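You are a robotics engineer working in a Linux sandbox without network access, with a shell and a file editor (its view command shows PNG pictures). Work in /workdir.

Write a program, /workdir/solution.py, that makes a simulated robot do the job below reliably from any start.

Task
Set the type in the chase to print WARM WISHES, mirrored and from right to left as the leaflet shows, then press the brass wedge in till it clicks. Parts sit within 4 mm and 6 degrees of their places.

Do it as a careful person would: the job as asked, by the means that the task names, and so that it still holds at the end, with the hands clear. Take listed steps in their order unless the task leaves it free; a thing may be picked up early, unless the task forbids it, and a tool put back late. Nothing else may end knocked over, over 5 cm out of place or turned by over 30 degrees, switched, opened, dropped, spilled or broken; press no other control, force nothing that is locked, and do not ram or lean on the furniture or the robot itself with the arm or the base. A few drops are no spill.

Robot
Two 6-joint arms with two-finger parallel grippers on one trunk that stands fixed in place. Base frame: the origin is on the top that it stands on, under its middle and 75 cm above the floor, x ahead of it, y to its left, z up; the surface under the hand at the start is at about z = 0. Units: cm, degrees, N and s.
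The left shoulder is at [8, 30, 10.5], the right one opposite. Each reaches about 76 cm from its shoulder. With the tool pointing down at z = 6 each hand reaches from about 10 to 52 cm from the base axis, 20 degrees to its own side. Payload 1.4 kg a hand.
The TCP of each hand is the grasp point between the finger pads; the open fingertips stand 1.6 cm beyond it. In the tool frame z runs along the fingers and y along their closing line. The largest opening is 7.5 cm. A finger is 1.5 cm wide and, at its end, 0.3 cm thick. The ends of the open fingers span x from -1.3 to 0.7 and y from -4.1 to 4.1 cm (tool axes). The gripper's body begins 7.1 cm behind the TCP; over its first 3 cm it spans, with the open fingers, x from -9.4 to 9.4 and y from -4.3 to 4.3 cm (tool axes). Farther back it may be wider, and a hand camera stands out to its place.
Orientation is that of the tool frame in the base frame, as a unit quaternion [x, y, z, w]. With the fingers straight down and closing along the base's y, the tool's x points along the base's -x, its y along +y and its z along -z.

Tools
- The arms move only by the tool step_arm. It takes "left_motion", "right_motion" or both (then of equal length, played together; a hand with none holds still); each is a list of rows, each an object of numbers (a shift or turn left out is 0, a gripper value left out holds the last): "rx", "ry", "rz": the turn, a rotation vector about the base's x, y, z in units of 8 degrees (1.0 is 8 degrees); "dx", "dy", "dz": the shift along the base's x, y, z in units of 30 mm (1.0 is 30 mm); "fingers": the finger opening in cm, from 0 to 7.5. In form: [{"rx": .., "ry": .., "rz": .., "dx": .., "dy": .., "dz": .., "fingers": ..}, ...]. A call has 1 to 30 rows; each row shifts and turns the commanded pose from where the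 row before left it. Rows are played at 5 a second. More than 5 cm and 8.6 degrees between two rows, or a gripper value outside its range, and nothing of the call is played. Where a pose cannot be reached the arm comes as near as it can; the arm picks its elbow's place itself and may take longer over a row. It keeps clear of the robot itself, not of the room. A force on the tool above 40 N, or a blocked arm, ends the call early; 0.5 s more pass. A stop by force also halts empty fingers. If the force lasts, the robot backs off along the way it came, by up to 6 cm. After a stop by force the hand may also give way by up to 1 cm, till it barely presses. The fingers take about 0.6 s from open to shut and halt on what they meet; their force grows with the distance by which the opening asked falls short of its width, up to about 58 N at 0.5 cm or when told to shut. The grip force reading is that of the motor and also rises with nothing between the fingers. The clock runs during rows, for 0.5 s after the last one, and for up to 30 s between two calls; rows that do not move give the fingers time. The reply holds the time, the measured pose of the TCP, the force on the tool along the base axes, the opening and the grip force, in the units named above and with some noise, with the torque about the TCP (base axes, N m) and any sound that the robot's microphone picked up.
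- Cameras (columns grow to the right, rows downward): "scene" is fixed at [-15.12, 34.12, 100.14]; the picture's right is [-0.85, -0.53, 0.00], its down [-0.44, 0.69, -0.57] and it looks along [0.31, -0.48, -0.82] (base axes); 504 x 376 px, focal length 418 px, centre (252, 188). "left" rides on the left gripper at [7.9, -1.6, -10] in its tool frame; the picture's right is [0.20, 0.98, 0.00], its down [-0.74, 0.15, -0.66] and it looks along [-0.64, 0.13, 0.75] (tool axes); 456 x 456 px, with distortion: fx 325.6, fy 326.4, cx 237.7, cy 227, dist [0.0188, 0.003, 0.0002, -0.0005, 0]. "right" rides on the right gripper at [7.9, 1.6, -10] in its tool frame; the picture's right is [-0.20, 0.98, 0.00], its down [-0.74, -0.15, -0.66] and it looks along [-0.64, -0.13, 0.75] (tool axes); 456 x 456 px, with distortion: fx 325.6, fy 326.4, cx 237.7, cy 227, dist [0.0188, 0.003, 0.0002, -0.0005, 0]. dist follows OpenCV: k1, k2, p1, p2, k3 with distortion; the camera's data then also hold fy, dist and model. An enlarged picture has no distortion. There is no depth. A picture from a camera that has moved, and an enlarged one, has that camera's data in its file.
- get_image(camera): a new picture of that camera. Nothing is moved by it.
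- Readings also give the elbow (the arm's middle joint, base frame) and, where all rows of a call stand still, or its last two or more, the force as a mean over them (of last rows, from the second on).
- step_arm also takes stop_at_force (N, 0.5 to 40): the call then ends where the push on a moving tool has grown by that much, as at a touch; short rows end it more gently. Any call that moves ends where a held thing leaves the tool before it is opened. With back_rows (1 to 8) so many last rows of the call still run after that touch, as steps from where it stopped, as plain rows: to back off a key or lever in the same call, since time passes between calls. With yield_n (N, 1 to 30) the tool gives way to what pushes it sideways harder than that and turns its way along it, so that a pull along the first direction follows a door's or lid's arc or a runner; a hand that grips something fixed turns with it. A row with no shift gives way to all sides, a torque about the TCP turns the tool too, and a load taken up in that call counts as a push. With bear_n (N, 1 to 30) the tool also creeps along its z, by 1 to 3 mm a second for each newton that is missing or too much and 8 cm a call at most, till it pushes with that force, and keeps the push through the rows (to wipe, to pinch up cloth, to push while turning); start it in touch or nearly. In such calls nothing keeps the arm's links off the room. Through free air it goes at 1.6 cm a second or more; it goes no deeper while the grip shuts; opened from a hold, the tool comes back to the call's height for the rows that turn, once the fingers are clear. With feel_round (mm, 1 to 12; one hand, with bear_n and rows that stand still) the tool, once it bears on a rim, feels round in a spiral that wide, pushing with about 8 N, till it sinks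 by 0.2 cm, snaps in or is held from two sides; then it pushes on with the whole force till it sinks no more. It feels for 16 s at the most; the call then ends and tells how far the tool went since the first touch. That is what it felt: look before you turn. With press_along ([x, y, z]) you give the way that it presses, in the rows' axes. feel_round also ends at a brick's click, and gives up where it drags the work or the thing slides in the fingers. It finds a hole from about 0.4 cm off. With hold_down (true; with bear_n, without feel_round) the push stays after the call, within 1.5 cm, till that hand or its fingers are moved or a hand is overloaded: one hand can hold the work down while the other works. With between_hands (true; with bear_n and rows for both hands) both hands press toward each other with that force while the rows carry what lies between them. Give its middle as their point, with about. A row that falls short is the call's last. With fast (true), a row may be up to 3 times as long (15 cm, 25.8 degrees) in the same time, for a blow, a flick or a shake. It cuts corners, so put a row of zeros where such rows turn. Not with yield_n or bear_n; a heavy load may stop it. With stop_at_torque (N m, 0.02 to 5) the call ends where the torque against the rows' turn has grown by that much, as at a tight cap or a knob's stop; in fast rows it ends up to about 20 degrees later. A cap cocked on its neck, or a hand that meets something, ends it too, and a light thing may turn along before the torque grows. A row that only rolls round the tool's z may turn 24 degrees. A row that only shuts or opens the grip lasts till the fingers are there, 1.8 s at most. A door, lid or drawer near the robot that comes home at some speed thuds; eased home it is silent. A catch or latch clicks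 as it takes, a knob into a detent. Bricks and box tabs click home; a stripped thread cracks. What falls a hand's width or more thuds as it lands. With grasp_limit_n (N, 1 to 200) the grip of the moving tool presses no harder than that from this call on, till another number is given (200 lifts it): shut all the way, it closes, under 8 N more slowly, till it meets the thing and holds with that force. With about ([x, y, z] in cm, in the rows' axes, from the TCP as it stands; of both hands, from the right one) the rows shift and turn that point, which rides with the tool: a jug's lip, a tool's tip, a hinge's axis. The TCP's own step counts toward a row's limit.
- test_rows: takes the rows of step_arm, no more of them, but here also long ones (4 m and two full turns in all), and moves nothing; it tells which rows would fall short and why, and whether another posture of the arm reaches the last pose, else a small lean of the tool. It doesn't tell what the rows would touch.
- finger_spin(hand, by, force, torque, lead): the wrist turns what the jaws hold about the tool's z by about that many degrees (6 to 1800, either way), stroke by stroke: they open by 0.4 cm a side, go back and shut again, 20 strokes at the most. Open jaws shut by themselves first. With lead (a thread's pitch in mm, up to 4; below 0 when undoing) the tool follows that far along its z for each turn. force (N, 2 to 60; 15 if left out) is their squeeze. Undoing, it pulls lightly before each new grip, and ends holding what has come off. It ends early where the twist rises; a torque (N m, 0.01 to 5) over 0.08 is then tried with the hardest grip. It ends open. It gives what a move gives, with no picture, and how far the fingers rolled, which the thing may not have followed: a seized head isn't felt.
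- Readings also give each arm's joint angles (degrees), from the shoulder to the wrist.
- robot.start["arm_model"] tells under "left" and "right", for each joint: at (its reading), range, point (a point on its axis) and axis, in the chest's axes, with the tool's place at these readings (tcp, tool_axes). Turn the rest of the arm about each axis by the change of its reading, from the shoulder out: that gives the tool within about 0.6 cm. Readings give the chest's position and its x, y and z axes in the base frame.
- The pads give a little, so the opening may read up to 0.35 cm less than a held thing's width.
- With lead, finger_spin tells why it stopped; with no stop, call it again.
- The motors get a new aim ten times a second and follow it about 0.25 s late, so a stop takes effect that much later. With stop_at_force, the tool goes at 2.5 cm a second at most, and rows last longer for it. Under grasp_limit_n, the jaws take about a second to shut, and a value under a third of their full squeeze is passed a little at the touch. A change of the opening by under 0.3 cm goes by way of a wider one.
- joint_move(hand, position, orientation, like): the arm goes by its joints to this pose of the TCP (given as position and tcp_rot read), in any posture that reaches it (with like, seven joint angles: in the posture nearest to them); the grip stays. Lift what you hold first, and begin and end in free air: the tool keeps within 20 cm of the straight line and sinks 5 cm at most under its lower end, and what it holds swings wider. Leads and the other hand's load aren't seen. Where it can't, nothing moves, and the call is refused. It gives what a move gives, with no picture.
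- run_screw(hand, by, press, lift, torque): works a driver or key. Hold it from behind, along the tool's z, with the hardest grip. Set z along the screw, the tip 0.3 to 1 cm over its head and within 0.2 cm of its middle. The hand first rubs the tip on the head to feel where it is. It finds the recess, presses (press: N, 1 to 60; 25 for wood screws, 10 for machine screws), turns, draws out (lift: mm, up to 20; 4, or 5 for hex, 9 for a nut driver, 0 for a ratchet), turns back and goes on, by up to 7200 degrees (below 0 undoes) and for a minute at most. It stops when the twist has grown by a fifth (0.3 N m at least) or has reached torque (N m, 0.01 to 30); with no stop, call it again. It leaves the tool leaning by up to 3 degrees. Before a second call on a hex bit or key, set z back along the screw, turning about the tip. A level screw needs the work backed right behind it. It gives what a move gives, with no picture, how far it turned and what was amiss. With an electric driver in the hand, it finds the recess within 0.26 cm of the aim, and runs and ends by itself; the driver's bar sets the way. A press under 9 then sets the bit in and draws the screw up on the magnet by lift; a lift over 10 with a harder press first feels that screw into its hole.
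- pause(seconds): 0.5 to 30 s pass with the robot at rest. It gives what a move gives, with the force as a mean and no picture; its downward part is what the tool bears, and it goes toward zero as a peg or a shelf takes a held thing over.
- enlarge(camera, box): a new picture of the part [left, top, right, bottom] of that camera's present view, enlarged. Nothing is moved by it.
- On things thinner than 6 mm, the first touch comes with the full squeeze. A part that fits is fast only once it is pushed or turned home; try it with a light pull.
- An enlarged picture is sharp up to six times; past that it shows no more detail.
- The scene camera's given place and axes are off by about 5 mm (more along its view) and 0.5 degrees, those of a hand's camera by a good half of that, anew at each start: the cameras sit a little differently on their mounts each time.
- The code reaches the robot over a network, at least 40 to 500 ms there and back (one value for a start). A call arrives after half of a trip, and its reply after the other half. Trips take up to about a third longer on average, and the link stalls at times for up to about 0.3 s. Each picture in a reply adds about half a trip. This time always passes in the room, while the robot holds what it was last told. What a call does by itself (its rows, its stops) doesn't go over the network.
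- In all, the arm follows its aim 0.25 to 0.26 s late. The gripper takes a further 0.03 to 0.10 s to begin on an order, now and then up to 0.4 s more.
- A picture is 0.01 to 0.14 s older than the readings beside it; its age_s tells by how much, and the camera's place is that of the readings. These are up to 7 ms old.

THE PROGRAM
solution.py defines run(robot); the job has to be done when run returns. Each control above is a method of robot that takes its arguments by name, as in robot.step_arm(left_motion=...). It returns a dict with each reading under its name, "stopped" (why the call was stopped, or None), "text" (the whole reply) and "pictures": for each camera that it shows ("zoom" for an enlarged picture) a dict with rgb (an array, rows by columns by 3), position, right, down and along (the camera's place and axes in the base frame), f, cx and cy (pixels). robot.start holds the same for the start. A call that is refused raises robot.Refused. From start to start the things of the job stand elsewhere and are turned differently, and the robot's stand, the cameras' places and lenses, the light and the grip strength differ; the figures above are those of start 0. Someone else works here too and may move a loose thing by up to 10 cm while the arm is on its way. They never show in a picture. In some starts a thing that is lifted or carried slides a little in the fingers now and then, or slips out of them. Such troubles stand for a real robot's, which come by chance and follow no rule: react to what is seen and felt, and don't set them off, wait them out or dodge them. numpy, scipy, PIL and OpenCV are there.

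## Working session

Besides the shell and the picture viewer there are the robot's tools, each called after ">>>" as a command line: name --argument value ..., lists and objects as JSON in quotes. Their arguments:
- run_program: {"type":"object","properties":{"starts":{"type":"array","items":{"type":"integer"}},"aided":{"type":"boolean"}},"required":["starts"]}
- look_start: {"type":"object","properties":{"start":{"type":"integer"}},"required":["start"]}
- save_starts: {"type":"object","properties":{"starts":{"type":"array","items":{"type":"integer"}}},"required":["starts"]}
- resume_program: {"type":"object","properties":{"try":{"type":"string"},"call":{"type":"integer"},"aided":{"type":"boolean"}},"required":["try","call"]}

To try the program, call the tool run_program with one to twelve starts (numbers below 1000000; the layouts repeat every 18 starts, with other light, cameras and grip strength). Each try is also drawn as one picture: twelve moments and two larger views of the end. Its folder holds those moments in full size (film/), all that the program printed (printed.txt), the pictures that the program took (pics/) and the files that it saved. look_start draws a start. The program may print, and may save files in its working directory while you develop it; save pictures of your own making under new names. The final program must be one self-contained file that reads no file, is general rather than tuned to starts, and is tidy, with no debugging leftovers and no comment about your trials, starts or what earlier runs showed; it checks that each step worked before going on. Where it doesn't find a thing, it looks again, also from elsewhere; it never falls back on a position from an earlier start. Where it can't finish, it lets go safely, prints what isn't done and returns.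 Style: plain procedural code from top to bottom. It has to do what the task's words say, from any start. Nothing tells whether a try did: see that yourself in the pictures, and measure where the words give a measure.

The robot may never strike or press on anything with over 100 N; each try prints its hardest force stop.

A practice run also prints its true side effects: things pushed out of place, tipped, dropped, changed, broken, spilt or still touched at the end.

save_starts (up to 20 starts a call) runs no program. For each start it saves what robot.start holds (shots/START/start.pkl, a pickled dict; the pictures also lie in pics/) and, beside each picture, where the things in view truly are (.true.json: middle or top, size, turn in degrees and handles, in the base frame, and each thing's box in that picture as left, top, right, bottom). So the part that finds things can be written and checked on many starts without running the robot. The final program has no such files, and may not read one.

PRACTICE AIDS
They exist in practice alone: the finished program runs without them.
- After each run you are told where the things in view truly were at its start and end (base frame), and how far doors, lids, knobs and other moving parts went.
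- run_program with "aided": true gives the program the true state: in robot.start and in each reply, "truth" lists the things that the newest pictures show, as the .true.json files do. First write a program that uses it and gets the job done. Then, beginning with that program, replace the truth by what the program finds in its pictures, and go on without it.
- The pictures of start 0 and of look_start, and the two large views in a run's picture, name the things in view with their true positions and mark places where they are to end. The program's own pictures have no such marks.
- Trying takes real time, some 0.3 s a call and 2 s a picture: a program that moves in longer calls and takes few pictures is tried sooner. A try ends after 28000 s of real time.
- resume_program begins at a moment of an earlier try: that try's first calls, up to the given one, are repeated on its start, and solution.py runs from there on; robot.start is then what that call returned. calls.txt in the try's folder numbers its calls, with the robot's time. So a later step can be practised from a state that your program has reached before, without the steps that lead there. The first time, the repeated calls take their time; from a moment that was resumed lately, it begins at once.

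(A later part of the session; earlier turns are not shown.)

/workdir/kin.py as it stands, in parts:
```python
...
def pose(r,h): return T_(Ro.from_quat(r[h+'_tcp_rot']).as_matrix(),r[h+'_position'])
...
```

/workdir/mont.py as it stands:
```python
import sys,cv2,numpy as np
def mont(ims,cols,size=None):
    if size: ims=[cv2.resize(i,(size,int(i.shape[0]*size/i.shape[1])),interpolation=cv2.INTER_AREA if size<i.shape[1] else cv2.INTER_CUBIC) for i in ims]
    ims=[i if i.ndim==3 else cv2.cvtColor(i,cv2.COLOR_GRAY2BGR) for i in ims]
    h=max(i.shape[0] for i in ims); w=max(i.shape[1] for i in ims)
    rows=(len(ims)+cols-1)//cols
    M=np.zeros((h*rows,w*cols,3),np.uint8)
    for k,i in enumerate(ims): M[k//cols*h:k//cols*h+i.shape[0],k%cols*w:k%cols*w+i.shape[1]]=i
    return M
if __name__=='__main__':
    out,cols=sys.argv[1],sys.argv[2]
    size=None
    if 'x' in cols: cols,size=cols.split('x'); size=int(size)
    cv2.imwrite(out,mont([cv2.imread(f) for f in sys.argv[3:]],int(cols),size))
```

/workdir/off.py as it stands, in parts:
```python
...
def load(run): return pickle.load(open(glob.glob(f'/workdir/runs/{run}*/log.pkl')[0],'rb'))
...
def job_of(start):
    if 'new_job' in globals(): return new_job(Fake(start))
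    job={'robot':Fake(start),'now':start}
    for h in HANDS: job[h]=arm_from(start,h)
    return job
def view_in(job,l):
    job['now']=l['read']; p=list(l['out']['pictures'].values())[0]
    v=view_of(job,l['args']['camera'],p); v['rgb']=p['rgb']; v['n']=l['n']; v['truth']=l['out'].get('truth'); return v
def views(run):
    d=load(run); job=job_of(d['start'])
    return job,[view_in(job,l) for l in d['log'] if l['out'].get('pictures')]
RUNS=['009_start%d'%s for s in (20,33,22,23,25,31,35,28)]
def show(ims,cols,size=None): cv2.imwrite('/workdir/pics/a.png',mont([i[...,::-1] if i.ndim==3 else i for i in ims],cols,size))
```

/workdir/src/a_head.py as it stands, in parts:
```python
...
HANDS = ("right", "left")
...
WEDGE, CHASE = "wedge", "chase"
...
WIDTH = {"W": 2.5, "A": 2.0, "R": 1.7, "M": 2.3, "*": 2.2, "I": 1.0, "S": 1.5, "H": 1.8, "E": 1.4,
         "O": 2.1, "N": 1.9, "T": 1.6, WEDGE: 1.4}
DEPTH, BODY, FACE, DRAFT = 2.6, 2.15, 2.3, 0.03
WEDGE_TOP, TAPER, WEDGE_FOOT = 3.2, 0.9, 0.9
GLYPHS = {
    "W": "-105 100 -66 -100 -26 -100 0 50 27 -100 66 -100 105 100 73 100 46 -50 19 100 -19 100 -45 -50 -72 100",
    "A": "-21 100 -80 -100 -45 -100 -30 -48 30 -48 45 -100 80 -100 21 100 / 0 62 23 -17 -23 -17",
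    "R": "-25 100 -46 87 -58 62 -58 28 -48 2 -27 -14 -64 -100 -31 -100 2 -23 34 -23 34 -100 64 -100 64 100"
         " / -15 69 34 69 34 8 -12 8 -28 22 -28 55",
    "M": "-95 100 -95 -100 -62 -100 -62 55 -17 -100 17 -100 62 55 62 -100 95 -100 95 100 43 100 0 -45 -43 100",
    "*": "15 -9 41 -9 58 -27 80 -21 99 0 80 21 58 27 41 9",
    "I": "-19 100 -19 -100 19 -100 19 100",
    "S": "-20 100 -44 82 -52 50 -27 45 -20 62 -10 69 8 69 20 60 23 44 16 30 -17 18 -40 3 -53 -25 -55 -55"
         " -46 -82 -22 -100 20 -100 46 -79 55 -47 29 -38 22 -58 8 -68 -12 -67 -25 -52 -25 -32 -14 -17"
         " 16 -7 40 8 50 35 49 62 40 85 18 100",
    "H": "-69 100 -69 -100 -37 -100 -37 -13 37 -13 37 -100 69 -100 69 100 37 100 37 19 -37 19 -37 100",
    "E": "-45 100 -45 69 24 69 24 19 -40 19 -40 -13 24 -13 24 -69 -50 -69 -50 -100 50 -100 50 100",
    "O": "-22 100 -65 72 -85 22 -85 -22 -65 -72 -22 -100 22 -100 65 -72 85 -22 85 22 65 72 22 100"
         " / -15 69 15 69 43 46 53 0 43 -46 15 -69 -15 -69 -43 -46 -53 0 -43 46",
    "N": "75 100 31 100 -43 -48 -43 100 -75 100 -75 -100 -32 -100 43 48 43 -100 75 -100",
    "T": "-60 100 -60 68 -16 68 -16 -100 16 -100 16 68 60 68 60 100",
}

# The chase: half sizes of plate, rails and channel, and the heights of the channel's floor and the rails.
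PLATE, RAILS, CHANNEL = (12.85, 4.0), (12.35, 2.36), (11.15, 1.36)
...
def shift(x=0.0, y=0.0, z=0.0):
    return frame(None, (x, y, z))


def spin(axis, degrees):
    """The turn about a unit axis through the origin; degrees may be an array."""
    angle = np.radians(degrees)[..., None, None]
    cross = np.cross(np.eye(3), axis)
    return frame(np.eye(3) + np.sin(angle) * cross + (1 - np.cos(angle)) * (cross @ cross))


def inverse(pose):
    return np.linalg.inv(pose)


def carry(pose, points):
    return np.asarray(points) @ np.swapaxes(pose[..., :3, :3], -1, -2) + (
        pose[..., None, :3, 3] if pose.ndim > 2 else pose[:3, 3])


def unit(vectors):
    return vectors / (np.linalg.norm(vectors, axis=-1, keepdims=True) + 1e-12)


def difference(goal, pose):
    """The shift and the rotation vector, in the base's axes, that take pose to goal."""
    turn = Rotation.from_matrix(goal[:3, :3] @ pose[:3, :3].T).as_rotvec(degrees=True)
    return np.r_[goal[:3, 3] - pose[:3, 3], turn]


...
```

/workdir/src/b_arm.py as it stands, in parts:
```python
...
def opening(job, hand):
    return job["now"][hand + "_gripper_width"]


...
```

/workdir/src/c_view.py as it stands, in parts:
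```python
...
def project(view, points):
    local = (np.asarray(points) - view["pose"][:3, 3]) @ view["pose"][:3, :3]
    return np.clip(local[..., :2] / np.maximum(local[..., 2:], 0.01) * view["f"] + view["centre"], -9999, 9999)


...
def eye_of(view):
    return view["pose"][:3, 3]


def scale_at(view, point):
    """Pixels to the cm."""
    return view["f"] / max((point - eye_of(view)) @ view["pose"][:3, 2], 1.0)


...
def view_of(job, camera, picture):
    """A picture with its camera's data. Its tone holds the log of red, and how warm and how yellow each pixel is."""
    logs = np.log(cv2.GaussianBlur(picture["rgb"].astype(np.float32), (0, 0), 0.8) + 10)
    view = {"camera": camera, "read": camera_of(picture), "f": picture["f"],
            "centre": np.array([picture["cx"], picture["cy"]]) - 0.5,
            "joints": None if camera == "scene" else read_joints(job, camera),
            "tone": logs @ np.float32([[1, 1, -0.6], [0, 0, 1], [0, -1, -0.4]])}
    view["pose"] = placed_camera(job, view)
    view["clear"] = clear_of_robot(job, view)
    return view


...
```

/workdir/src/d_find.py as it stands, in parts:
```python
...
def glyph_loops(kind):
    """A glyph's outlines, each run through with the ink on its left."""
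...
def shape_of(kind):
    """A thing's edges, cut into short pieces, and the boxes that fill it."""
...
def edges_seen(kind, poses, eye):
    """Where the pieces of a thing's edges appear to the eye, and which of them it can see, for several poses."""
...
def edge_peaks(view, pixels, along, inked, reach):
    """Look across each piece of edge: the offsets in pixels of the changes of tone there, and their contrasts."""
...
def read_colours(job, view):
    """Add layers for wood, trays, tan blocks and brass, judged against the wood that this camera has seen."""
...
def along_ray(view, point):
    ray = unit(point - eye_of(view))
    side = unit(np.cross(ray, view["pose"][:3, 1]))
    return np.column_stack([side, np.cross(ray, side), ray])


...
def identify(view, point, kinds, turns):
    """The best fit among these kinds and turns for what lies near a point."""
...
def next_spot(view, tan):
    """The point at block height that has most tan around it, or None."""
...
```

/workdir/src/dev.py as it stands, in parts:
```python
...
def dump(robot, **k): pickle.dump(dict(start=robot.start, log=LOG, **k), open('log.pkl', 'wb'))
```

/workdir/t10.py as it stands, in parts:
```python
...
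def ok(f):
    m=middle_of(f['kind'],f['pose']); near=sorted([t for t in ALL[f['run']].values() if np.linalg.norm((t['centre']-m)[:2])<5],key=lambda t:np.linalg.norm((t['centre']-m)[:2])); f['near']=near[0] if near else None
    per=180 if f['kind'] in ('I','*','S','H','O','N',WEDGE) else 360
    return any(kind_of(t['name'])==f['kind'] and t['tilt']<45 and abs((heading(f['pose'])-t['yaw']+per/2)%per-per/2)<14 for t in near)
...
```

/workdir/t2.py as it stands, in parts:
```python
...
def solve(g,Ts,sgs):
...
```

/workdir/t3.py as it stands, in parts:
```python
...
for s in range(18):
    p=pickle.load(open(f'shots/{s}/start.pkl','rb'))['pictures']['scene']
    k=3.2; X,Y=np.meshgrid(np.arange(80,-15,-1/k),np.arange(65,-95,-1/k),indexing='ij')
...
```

View /workdir/pics/a.png

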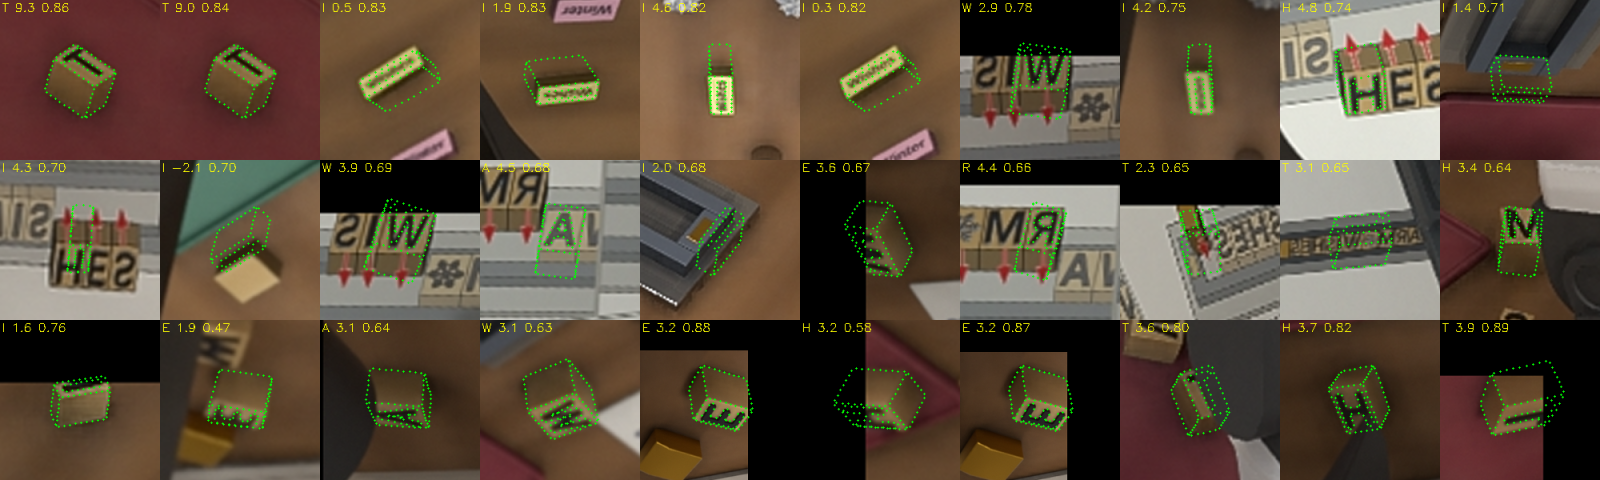

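```bash
cd /workdir && python - <<'E'
c=open('src/c_view.py').read()
c=c.replace('logs = np.log(cv2.GaussianBlur(picture["rgb"].astype(np.float32), (0, 0), 0.8) + 10)','logs = cv2.GaussianBlur(np.log(picture["rgb"].astype(np.float32) + 12), (0, 0), 0.8)')
open('src/c_view.py','w').write(c)
E
cat > t11.py <<'E'
from t10 import *
import off
C=[]
for r in RUNS:
    job,V=views(r); job['wood tones']={}
    for v in V:
        F=[f for f in R if f['run']==r and f['n']==v['n'] and ok(f) and f['scale']>18 and f['sight']>.9]
        if F: read_colours(job,v)
        C+=[(v,f['kind'],f['pose']) for f in F]
# older close-ups
d=pickle.load(open(glob.glob('runs/007*/log.pkl')[0],'rb')); st=pickle.load(open('shots/3/start.pkl','rb')); job=job_of(st); job['wood tones']={}
for l in d['log'][1::2]:
    try: job['now']=l['read']; v=view_of(job,'right',l['pic']); n,x,y,z,yaw,_=l['tag']
    except Exception as e: continue
    if n not in GLYPHS: continue
    v['clear'][:]=1; read_colours(job,v); p=next_spot(v,v['tan'])
    f=p is not None and identify(v,p,[n],UPRIGHT)
    if f and f['like']>.7 and f['sight']>.9: C.append((v,n,f['pose']))
for c in C: 
    for k in ('rgb','wood','tray','truth'): c[0].pop(k,None)
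pickle.dump(C,open('close.pkl','wb'))
from collections import Counter
print(len(C),Counter(c[1] for c in C))
E
python t11.py; cat > t12.py <<'E'
import off
from off import *
C=pickle.load(open('close.pkl','rb'))
def total(sel,**k):
    old={n:getattr(off,n) for n in k}
    for n in k: setattr(off,n,k[n])
    off.SHAPES.update({kind:off.shape_of(kind) for kind in WIDTH})
    F=[off.fit(v,kind,pose,np.array([.1,.1,1,4,4,4]),along_ray(v,pose[:3,3])) for v,kind,pose in C if sel(kind) and scale_at(v,pose[:3,3])<70]
    for n in k: setattr(off,n,old[n])
    return np.mean([[f['body'],f['ink']] for f in F if f],0).round(3)
for b,f in [(2.05,2.3),(2.1,2.3),(2.15,2.3),(2.2,2.3),(2.2,2.35),(2.0,2.2),(2.1,2.25)]: print(b,f,total(lambda k:k!=WEDGE,BODY=b,FACE=f))
for d in (0,.06): print('draft',d,total(lambda k:k!=WEDGE,DRAFT=d))
for t,f in product((.6,.8,1.0,1.2),(.7,.8,.9,1.0,1.1)): print(t,f,total(lambda k:k==WEDGE,TAPER=t,WEDGE_FOOT=f)[0],end='; ')
E
python t12.py
```

```text
97 Counter({'W': 14, 'S': 14, 'wedge': 12, 'E': 10, 'O': 7, 'I': 6, 'A': 6, 'R': 6, 'H': 6, 'T': 5, '*': 5, 'M': 4, 'N': 2})
2.05 2.3 [0.81 0.69]
2.1 2.3 [0.82 0.72]
2.15 2.3 [0.81 0.69]
2.2 2.3 [0.8  0.62]
2.2 2.35 [0.81 0.69]
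2.0 2.2 [0.79 0.72]
2.1 2.25 [0.8  0.68]
draft 0 [0.82 0.76]
draft 0.06 [0.81 0.61]
0.6 0.7 0.839; 0.6 0.8 0.844; 0.6 0.9 0.853; 0.6 1.0 0.856; 0.6 1.1 0.848; 0.8 0.7 0.825; 0.8 0.8 0.841; 0.8 0.9 0.856; 0.8 1.0 0.869; 0.8 1.1 0.851; 1.0 0.7 0.815; 1.0 0.8 0.84; 1.0 0.9 0.863; 1.0 1.0 0.861; 1.0 1.1 0.847; 1.2 0.7 0.805; 1.2 0.8 0.821; 1.2 0.9 0.842; 1.2 1.0 0.846; 1.2 1.1 0.839; 
```

```bash
cd /workdir && sed -i 's/DEPTH, BODY, FACE, DRAFT = .*/DEPTH, BODY, FACE, DRAFT = 2.6, 2.1, 2.3, 0.02/; s/WEDGE_TOP, TAPER, WEDGE_FOOT = .*/WEDGE_TOP, TAPER, WEDGE_FOOT = 3.2, 0.85, 1.0/' src/a_head.py && cat > t13.py <<'E'
import off
from off import *
C=pickle.load(open('close.pkl','rb'))
def text(loops): return ' / '.join(' '.join(f'{x*100:.1f}' for x in l.ravel()) for l in loops)
for kind in GLYPHS:
    if kind=='*': continue
    S=[[v,pose] for v,k,pose in C if k==kind]; L0=glyph_loops(kind); V0=np.vstack(L0); V=V0.copy(); cuts=np.cumsum([len(l) for l in L0])
    nxt=np.concatenate([np.roll(np.arange(b-len(l),b),-1) for l,b in zip(L0,cuts)])
    for it in range(6):
        GLYPHS[kind]=text(np.split(V,cuts[:-1])); sh=SHAPES[kind]=shape_of(kind); V=np.vstack(glyph_loops(kind))
        idx=[];fr=[]
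        for i in range(len(V)):
            c=max(1,round(np.linalg.norm(V[nxt[i]]-V[i])/.3)); idx+=[i]*c; fr+=list((np.arange(c)+.5)/c)
        idx=np.array(idx);fr=np.array(fr);A=[];B=[];q=[];dr=[]
        for s in S:
            v=s[0]; F=[fit(v,kind,s[1]@spin(Z,a),np.array([.1,.1,1,4,4,4]),along_ray(v,s[1][:3,3])) for a in ((0,180) if kind in 'SH' else (0,))]
            f=max(F,key=lambda f:f['score']); s[1]=f['pose']; q.append((f['body'],f['ink'],f['score']-min(g['score'] for g in F)))
            P,H,seen=[x[0] for x in edges_seen(kind,s[1][None],eye_of(v))]; m=sh['inked']; P,H=P[m],H[m]; sc=scale_at(v,P[0])
            u=project(v,P); al=project(v,P+H)-u; o,w=edge_peaks(v,u,al,np.ones(len(P),bool),int(max(5,sc*.15)))
            w=w*np.exp(-.5*(o/(sc*.05))**2); j=w.argmax(1); o=o[np.arange(len(j)),j]; w=w.max(1)
            out=unit(np.cross(sh['halves'][m],Z)); g=((project(v,P+.01*out@s[1][:3,:3].T)-u)*unit(al[:,::-1]*[-1,1])).sum(1)/.01
            beh=carry(inverse(s[1]),P)[:,2]>2.2
            for i in range(len(P)):
                r=np.zeros((len(V),2)); r[idx[i]]+=out[i,:2]*(1-fr[i]); r[nxt[idx[i]]]+=out[i,:2]*fr[i]; ww=np.sqrt(w[i])*abs(g[i])/sc
                A.append(r.ravel()*ww); B.append(o[i]/g[i]*ww); dr.append((beh[i],o[i]/g[i],ww))
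        A=np.array(A);B=np.array(B)
        V=V+np.linalg.solve(A.T@A+.15*np.eye(A.shape[1]),A.T@B-.15*(V-V0).ravel()).reshape(-1,2)
        if it==0: q0=np.mean(q,0)
    dr=np.array(dr,float)
    print(kind,q0,np.mean(q,0),'resid base/top %.3f %.3f'%tuple(np.average(dr[dr[:,0]==b,1],weights=dr[dr[:,0]==b,2]**2) for b in (0,1)),' / '.join(' '.join(f'{x*100:.0f}' for x in l.ravel()) for l in np.split(V,cuts[:-1])))
E
python t13.py
```

```text
W [0.83 0.78 0.  ] [0.83 0.8  0.  ] resid base/top -0.005 0.006 -104 101 -65 -99 -27 -99 1 50 28 -99 66 -99 105 100 74 100 47 -54 18 101 -17 100 -46 -56 -71 101
A [0.82 0.75 0.  ] [0.81 0.77 0.  ] resid base/top -0.004 0.007 -22 101 -81 -100 -48 -99 -32 -48 31 -48 44 -99 79 -99 20 100 / -2 67 23 -18 -25 -16
R [0.81 0.78 0.  ] [0.83 0.83 0.  ] resid base/top -0.002 0.006 -23 99 -44 84 -57 62 -56 28 -49 0 -27 -17 -64 -101 -32 -100 2 -25 34 -25 35 -101 65 -101 66 99 / -13 68 35 68 34 7 -11 9 -26 23 -26 54
M [0.85 0.64 0.  ] [0.85 0.69 0.  ] resid base/top 0.001 0.001 -92 101 -93 -98 -60 -98 -62 48 -12 -97 15 -98 58 50 61 -99 95 -99 95 100 44 100 -1 -44 -43 101
I [0.85 0.81 0.  ] [0.85 0.82 0.  ] resid base/top -0.009 0.010 -18 100 -19 -100 19 -100 20 100
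S [0.82 0.71 2.42] [0.81 0.81 3.46] resid base/top -0.003 0.005 -21 101 -44 84 -51 52 -26 47 -20 63 -11 71 9 72 23 61 23 45 16 27 -17 16 -42 5 -54 -24 -54 -55 -46 -83 -23 -99 21 -99 46 -80 55 -47 30 -39 24 -59 8 -67 -14 -68 -29 -54 -27 -31 -14 -18 17 -9 41 7 49 35 48 62 40 85 18 99
H [0.84 0.8  0.99] [0.84 0.89 2.15] resid base/top -0.002 0.004 -68 100 -68 -101 -36 -101 -35 -14 36 -15 37 -101 71 -101 71 100 37 100 36 20 -35 20 -35 100
E [0.79 0.72 0.  ] [0.79 0.77 0.  ] resid base/top -0.003 0.005 -44 99 -44 71 27 70 25 17 -40 17 -40 -14 26 -14 25 -71 -49 -70 -49 -98 49 -99 50 98
O [0.83 0.75 0.  ] [0.83 0.87 0.  ] resid base/top -0.004 0.006 -27 99 -67 71 -84 26 -84 -24 -67 -72 -28 -99 28 -100 67 -73 85 -26 84 25 64 77 26 98 / -16 66 16 67 42 47 53 -0 42 -47 17 -69 -15 -67 -41 -46 -51 0 -40 46
N [0.75 0.81 0.  ] [0.81 0.87 0.  ] resid base/top -0.003 0.003 72 100 30 101 -45 -50 -44 100 -76 100 -76 -101 -34 -100 39 50 40 -100 72 -100
T [0.85 0.7  0.  ] [0.85 0.81 0.  ] resid base/top -0.005 0.004 -57 100 -57 71 -12 71 -13 -98 14 -98 15 70 60 70 60 100
```

```bash
cd /workdir && python - <<'E'
a=open('src/a_head.py').read()
i=a.index('GLYPHS = {'); j=a.index('# The chase: half')
a=a[:i]+'''GLYPHS = {
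    "W": "-105 100 -65 -100 -27 -100 0 50 27 -100 65 -100 105 100 73 100 46 -55 18 100 -18 100 -46 -55 -73 100",
    "A": "-21 100 -80 -100 -46 -100 -31 -48 31 -48 46 -100 80 -100 21 100 / 0 66 24 -17 -24 -17",
    "R": "-23 100 -45 85 -57 62 -57 28 -49 0 -27 -17 -65 -100 -32 -100 2 -25 34 -25 34 -100 65 -100 65 100"
         " / -13 69 34 69 34 7 -11 8 -26 23 -26 54",
    "M": "-95 100 -95 -100 -61 -100 -61 49 -14 -100 14 -100 61 49 61 -100 95 -100 95 100 44 100 0 -44 -44 100",
    "*": "15 -9 41 -9 58 -27 80 -21 99 0 80 21 58 27 41 9",
    "I": "-19 100 -19 -100 19 -100 19 100",
    "S": "-21 100 -44 84 -51 52 -26 47 -20 63 -11 71 9 72 23 61 23 45 16 27 -17 16 -42 5 -54 -24 -54 -55"
         " -46 -83 -23 -100 21 -100 46 -80 55 -47 30 -39 24 -59 8 -67 -14 -68 -29 -54 -27 -31 -14 -18"
         " 17 -9 41 7 49 35 48 62 40 85 18 100",
    "H": "-70 100 -70 -100 -36 -100 -36 -14 36 -14 36 -100 70 -100 70 100 36 100 36 20 -36 20 -36 100",
    "E": "-45 100 -45 70 25 70 25 17 -40 17 -40 -14 25 -14 25 -70 -50 -70 -50 -100 50 -100 50 100",
    "O": "-27 100 -66 73 -85 25 -85 -25 -66 -73 -27 -100 27 -100 66 -73 85 -25 85 25 66 73 27 100"
         " / -16 67 16 67 41 46 52 0 41 -46 16 -67 -16 -67 -41 -46 -52 0 -41 46",
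    "N": "74 100 32 100 -42 -50 -42 100 -74 100 -74 -100 -32 -100 42 50 42 -100 74 -100",
    "T": "-59 100 -59 70 -14 70 -14 -100 14 -100 14 70 59 70 59 100",
}

'''+a[j:]
open('src/a_head.py','w').write(a)
E
cat > t14.py <<'E'
from off import *
ims=[]
for r in RUNS[:3]:
    job,V=views(r)
    for v in (V[9],V[7] if r==RUNS[0] else V[8]):
        h=v['camera']; T=v['pose']@inverse(job[h]['lens']); w=7.5
        for s in (1,-1):
            u=project(v,carry(T,[0.3,s*3.9,0.3])); k=3
            im=cv2.warpAffine((255*(v['rgb']/255)**.6).astype(np.uint8),np.array([[k,0,130-k*u[0]],[0,k,130-k*u[1]]]),(260,400),flags=cv2.INTER_CUBIC)
            for q in project(v,carry(T,[(.7,s*3.75,z) for z in (1.6,0,-2)]+[(-.3,s*3.75,1.6),(-2.35,s*3.75,0),(.7,s*4.05,1.6)])): cv2.circle(im,(k*(q-u)+130).round().astype(int).tolist(),2,(0,255,0),-1)
            ims.append(im)
show(ims,6)
E
python t14.py
```

```text
(no output)
```

View /workdir/pics/a.png

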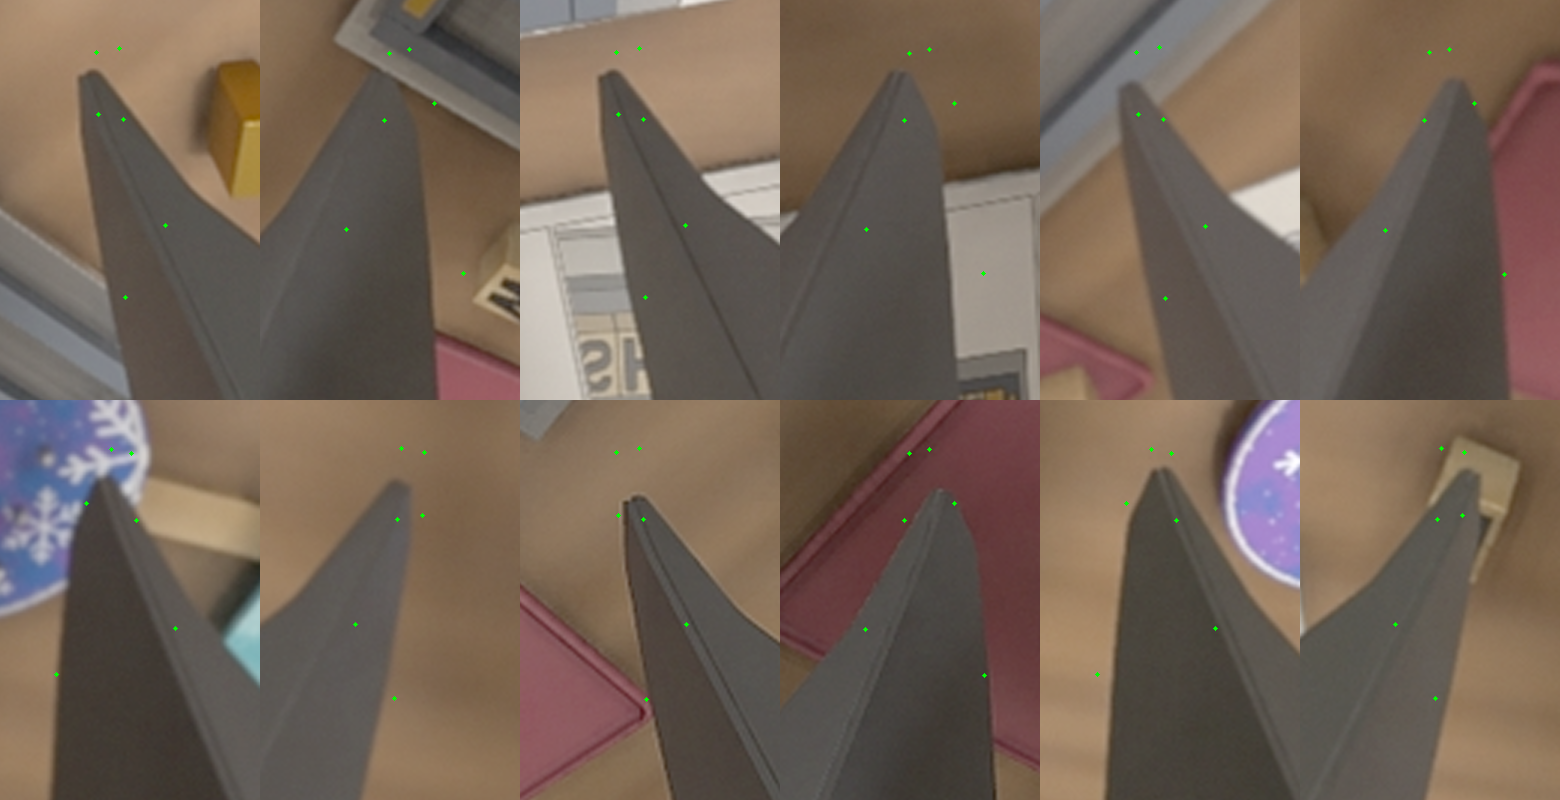

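```bash
cd /workdir && cat > t15.py <<'E'
from off import *
from scipy.optimize import least_squares
S=[]
for st in [pickle.load(open(f'shots/{s}/start.pkl','rb')) for s in range(18)]+[load(r)['start'] for r in RUNS]:
    job=job_of(st)
    for h in HANDS:
        p=dict(st['pictures'][h]); K=np.array([[p['f'],0,p['cx']-.5],[0,p['fy'],p['cy']-.5],[0,0,1]]); K2=K.copy(); K2[1,1]=p['f']
        p['rgb']=cv2.undistort(p['rgb'],K,np.array(p['dist']),None,K2); v=view_of(job,h,p); v['clear'][:]=1; v['pose']=job[h]['lens']; v['rgb']=p['rgb']
        S.append([v,st[h+'_gripper_width'],np.eye(4)])
V=np.array([(-3.6,0,-.8),(-.7,0,1.45),(.2,0,1.55),(.2,.3,1.55),(.55,.95,-.8)])
def model(V,w):
    P=[];H=[];I=[]
    for s in (1,-1):
        W=(V+[0,w/2,0])*[1,s,1]
        for i,c in enumerate((12,4,2,10)):
            for k in range(c): P.append(W[i]+(W[i+1]-W[i])*(k+.5)/c); H.append((W[i+1]-W[i])/c/2*s)
    return np.array(P),np.array(H)
for it in range(5):
    obs=[]
    for s in S:
        v,w,T=s; P,H=model(V,w)
        SHAPES['f']={'points':P,'halves':H,'inked':np.zeros(len(P),bool),'boxes':[],'middle':np.zeros(3)}
        import off; off.hidden=lambda p,e,b: np.zeros(p.shape[:-1],bool)
        f=fit(v,'f',np.eye(4),np.array([.2,.2,.2,.3,.3,.3])); s[2]=T=f['pose']
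        u=project(v,carry(T,P)); al=project(v,carry(T,P+H))-u; o,wt=edge_peaks(v,u,al,np.zeros(len(P),bool),8)
        wt=wt*np.exp(-.5*(o/2.5)**2); j=wt.argmax(1); n=unit(al[:,::-1]*[-1,1]); obs.append((u+n*o[np.arange(len(j)),j][:,None],n,wt.max(1),f['body']))
    D=np.array([difference(s[2],np.eye(4)) for s in S]); print(np.percentile([o[3] for o in obs],[0,10,50]),D[::2].mean(0),D[1::2].mean(0),D.std(0))
    m=np.median(D,0)*[1,0,1,0,0,0]; V=V+m[:3]
    free=np.ones(V.shape,bool); free[:3,1]=False
    def res(x):
        W=V.copy(); W[free]+=x; r=[x*8]
        for (v,w,T),(u,n,wt,_) in zip(S,obs): r.append(((project(v,carry(shift(*-m[:3])@T,model(W,w)[0]))-u)*n).sum(1)*wt)
        return np.concatenate(r)
    x=least_squares(res,np.zeros(free.sum()),loss='soft_l1',f_scale=.5).x; V[free]+=x; print(V.round(2).tolist())
ims=[]
for k in np.argsort([o[3] for o in obs])[[0,1,2,25,26,40]]:
    v,w,T=S[k]; im=cv2.resize((255*(v['rgb'][110:260,90:400]/255)**.6).astype(np.uint8),None,fx=2,fy=2)
    for q in project(v,carry(T,model(V,w)[0])): cv2.circle(im,((q-[90,110]+.5)*2-.5).round().astype(int).tolist(),1,(0,255,0),-1)
    ims.append(im)
show(ims,3,500)
E
python t15.py
```

```text
[0.25 0.37 0.43] [ 0.07 -0.06  0.01  0.03 -0.01 -0.03] [ 0.15 -0.03  0.02 -0.03 -0.01  0.04] [0.14 0.17 0.2  0.05 0.02 0.07]
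[[-3.42, 0.0, -1.28], [-0.6, 0.0, 1.56], [0.32, 0.0, 1.57], [0.33, 0.24, 1.6], [0.64, 0.95, -0.77]]
[0.32 0.46 0.57] [ 0.05 -0.06  0.03  0.01 -0.03  0.  ] [ 0.14 -0.04  0.01 -0.02 -0.03  0.02] [0.2  0.17 0.22 0.05 0.03 0.06]
[[-3.18, 0.0, -1.53], [-0.67, 0.0, 1.6], [0.42, 0.0, 1.58], [0.45, 0.17, 1.61], [0.67, 1.01, -0.75]]
[0.45 0.65 0.7 ] [ 0.   -0.06  0.01  0.03 -0.02 -0.01] [ 0.1  -0.03 -0.04 -0.06 -0.01  0.06] [0.23 0.17 0.24 0.07 0.02 0.07]
[[-3.06, 0.0, -1.58], [-0.63, 0.0, 1.59], [0.48, 0.0, 1.59], [0.54, 0.16, 1.59], [0.72, 0.99, -0.77]]
[0.46 0.68 0.72] [-0.07 -0.06  0.02  0.05 -0.   -0.03] [ 0.02 -0.04 -0.04 -0.08  0.    0.07] [0.23 0.17 0.24 0.09 0.02 0.08]
[[-3.05, 0.0, -1.6], [-0.65, 0.0, 1.57], [0.47, 0.0, 1.59], [0.56, 0.16, 1.58], [0.65, 1.01, -0.77]]
[0.47 0.69 0.72] [-0.08 -0.06  0.03  0.05  0.01 -0.03] [ 0.02 -0.04 -0.03 -0.09  0.01  0.07] [0.23 0.17 0.24 0.09 0.02 0.08]
[[-3.05, 0.0, -1.6], [-0.66, 0.0, 1.57], [0.45, 0.0, 1.59], [0.56, 0.16, 1.57], [0.58, 1.0, -0.76]]
```

View /workdir/pics/a.png

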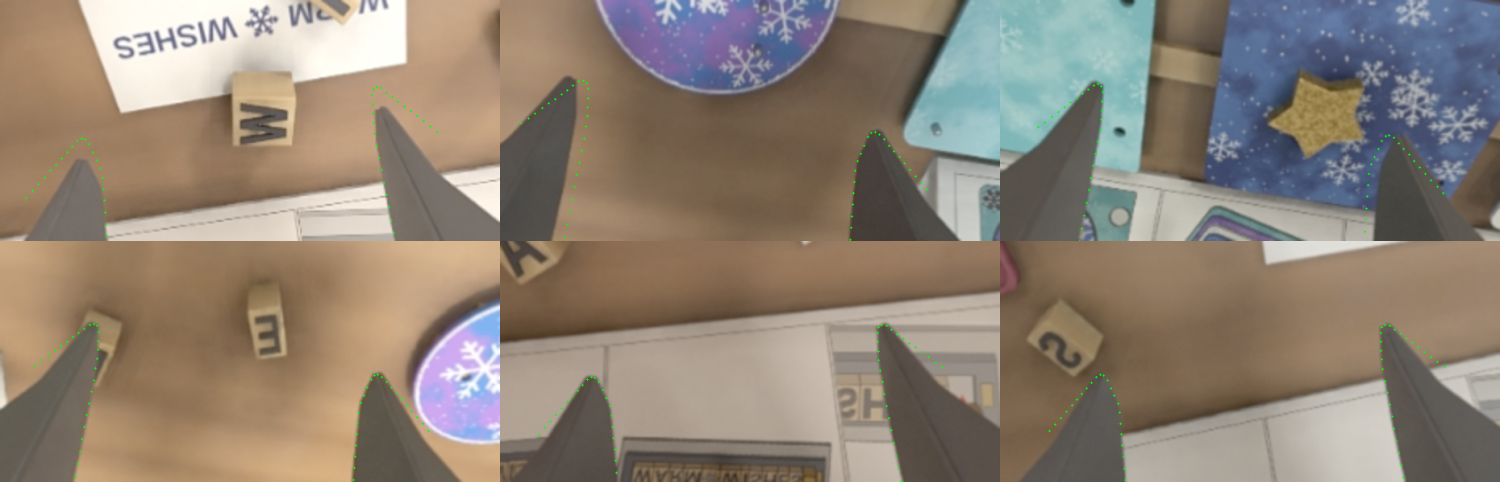

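```bash
cd /workdir && sed -i 's/^V=np.array(\[(-3.6.*/V=np.array([(-3.05,0,-1.6),(-.66,0,1.57),(.45,0,1.59),(.5,.17,1.57),(.5,.55,-.9)])/; s/np.array(\[.2,.2,.2,.3,.3,.3\])/np.array([.3,.3,.3,.3,.3,.3])/; s/range(5):/range(7):/; s/r=\[x\*8\]/r=[x*4]/' t15.py && python t15.py | tail -n 4
```

```text
[0.86 0.9  0.92] [-0.07 -0.06  0.04  0.04 -0.01 -0.02] [ 0.07 -0.04 -0.03 -0.09  0.    0.06] [0.25 0.17 0.27 0.08 0.02 0.07]
[[-2.97, 0.0, -1.46], [-0.67, 0.0, 1.55], [0.46, 0.0, 1.57], [0.58, 0.22, 1.5], [0.61, 0.61, -0.77]]
[0.86 0.9  0.92] [-0.07 -0.06  0.04  0.04 -0.01 -0.02] [ 0.07 -0.04 -0.03 -0.09  0.    0.06] [0.25 0.17 0.27 0.08 0.02 0.07]
[[-2.97, 0.0, -1.46], [-0.67, 0.0, 1.55], [0.46, 0.0, 1.57], [0.58, 0.22, 1.51], [0.6, 0.61, -0.77]]
```

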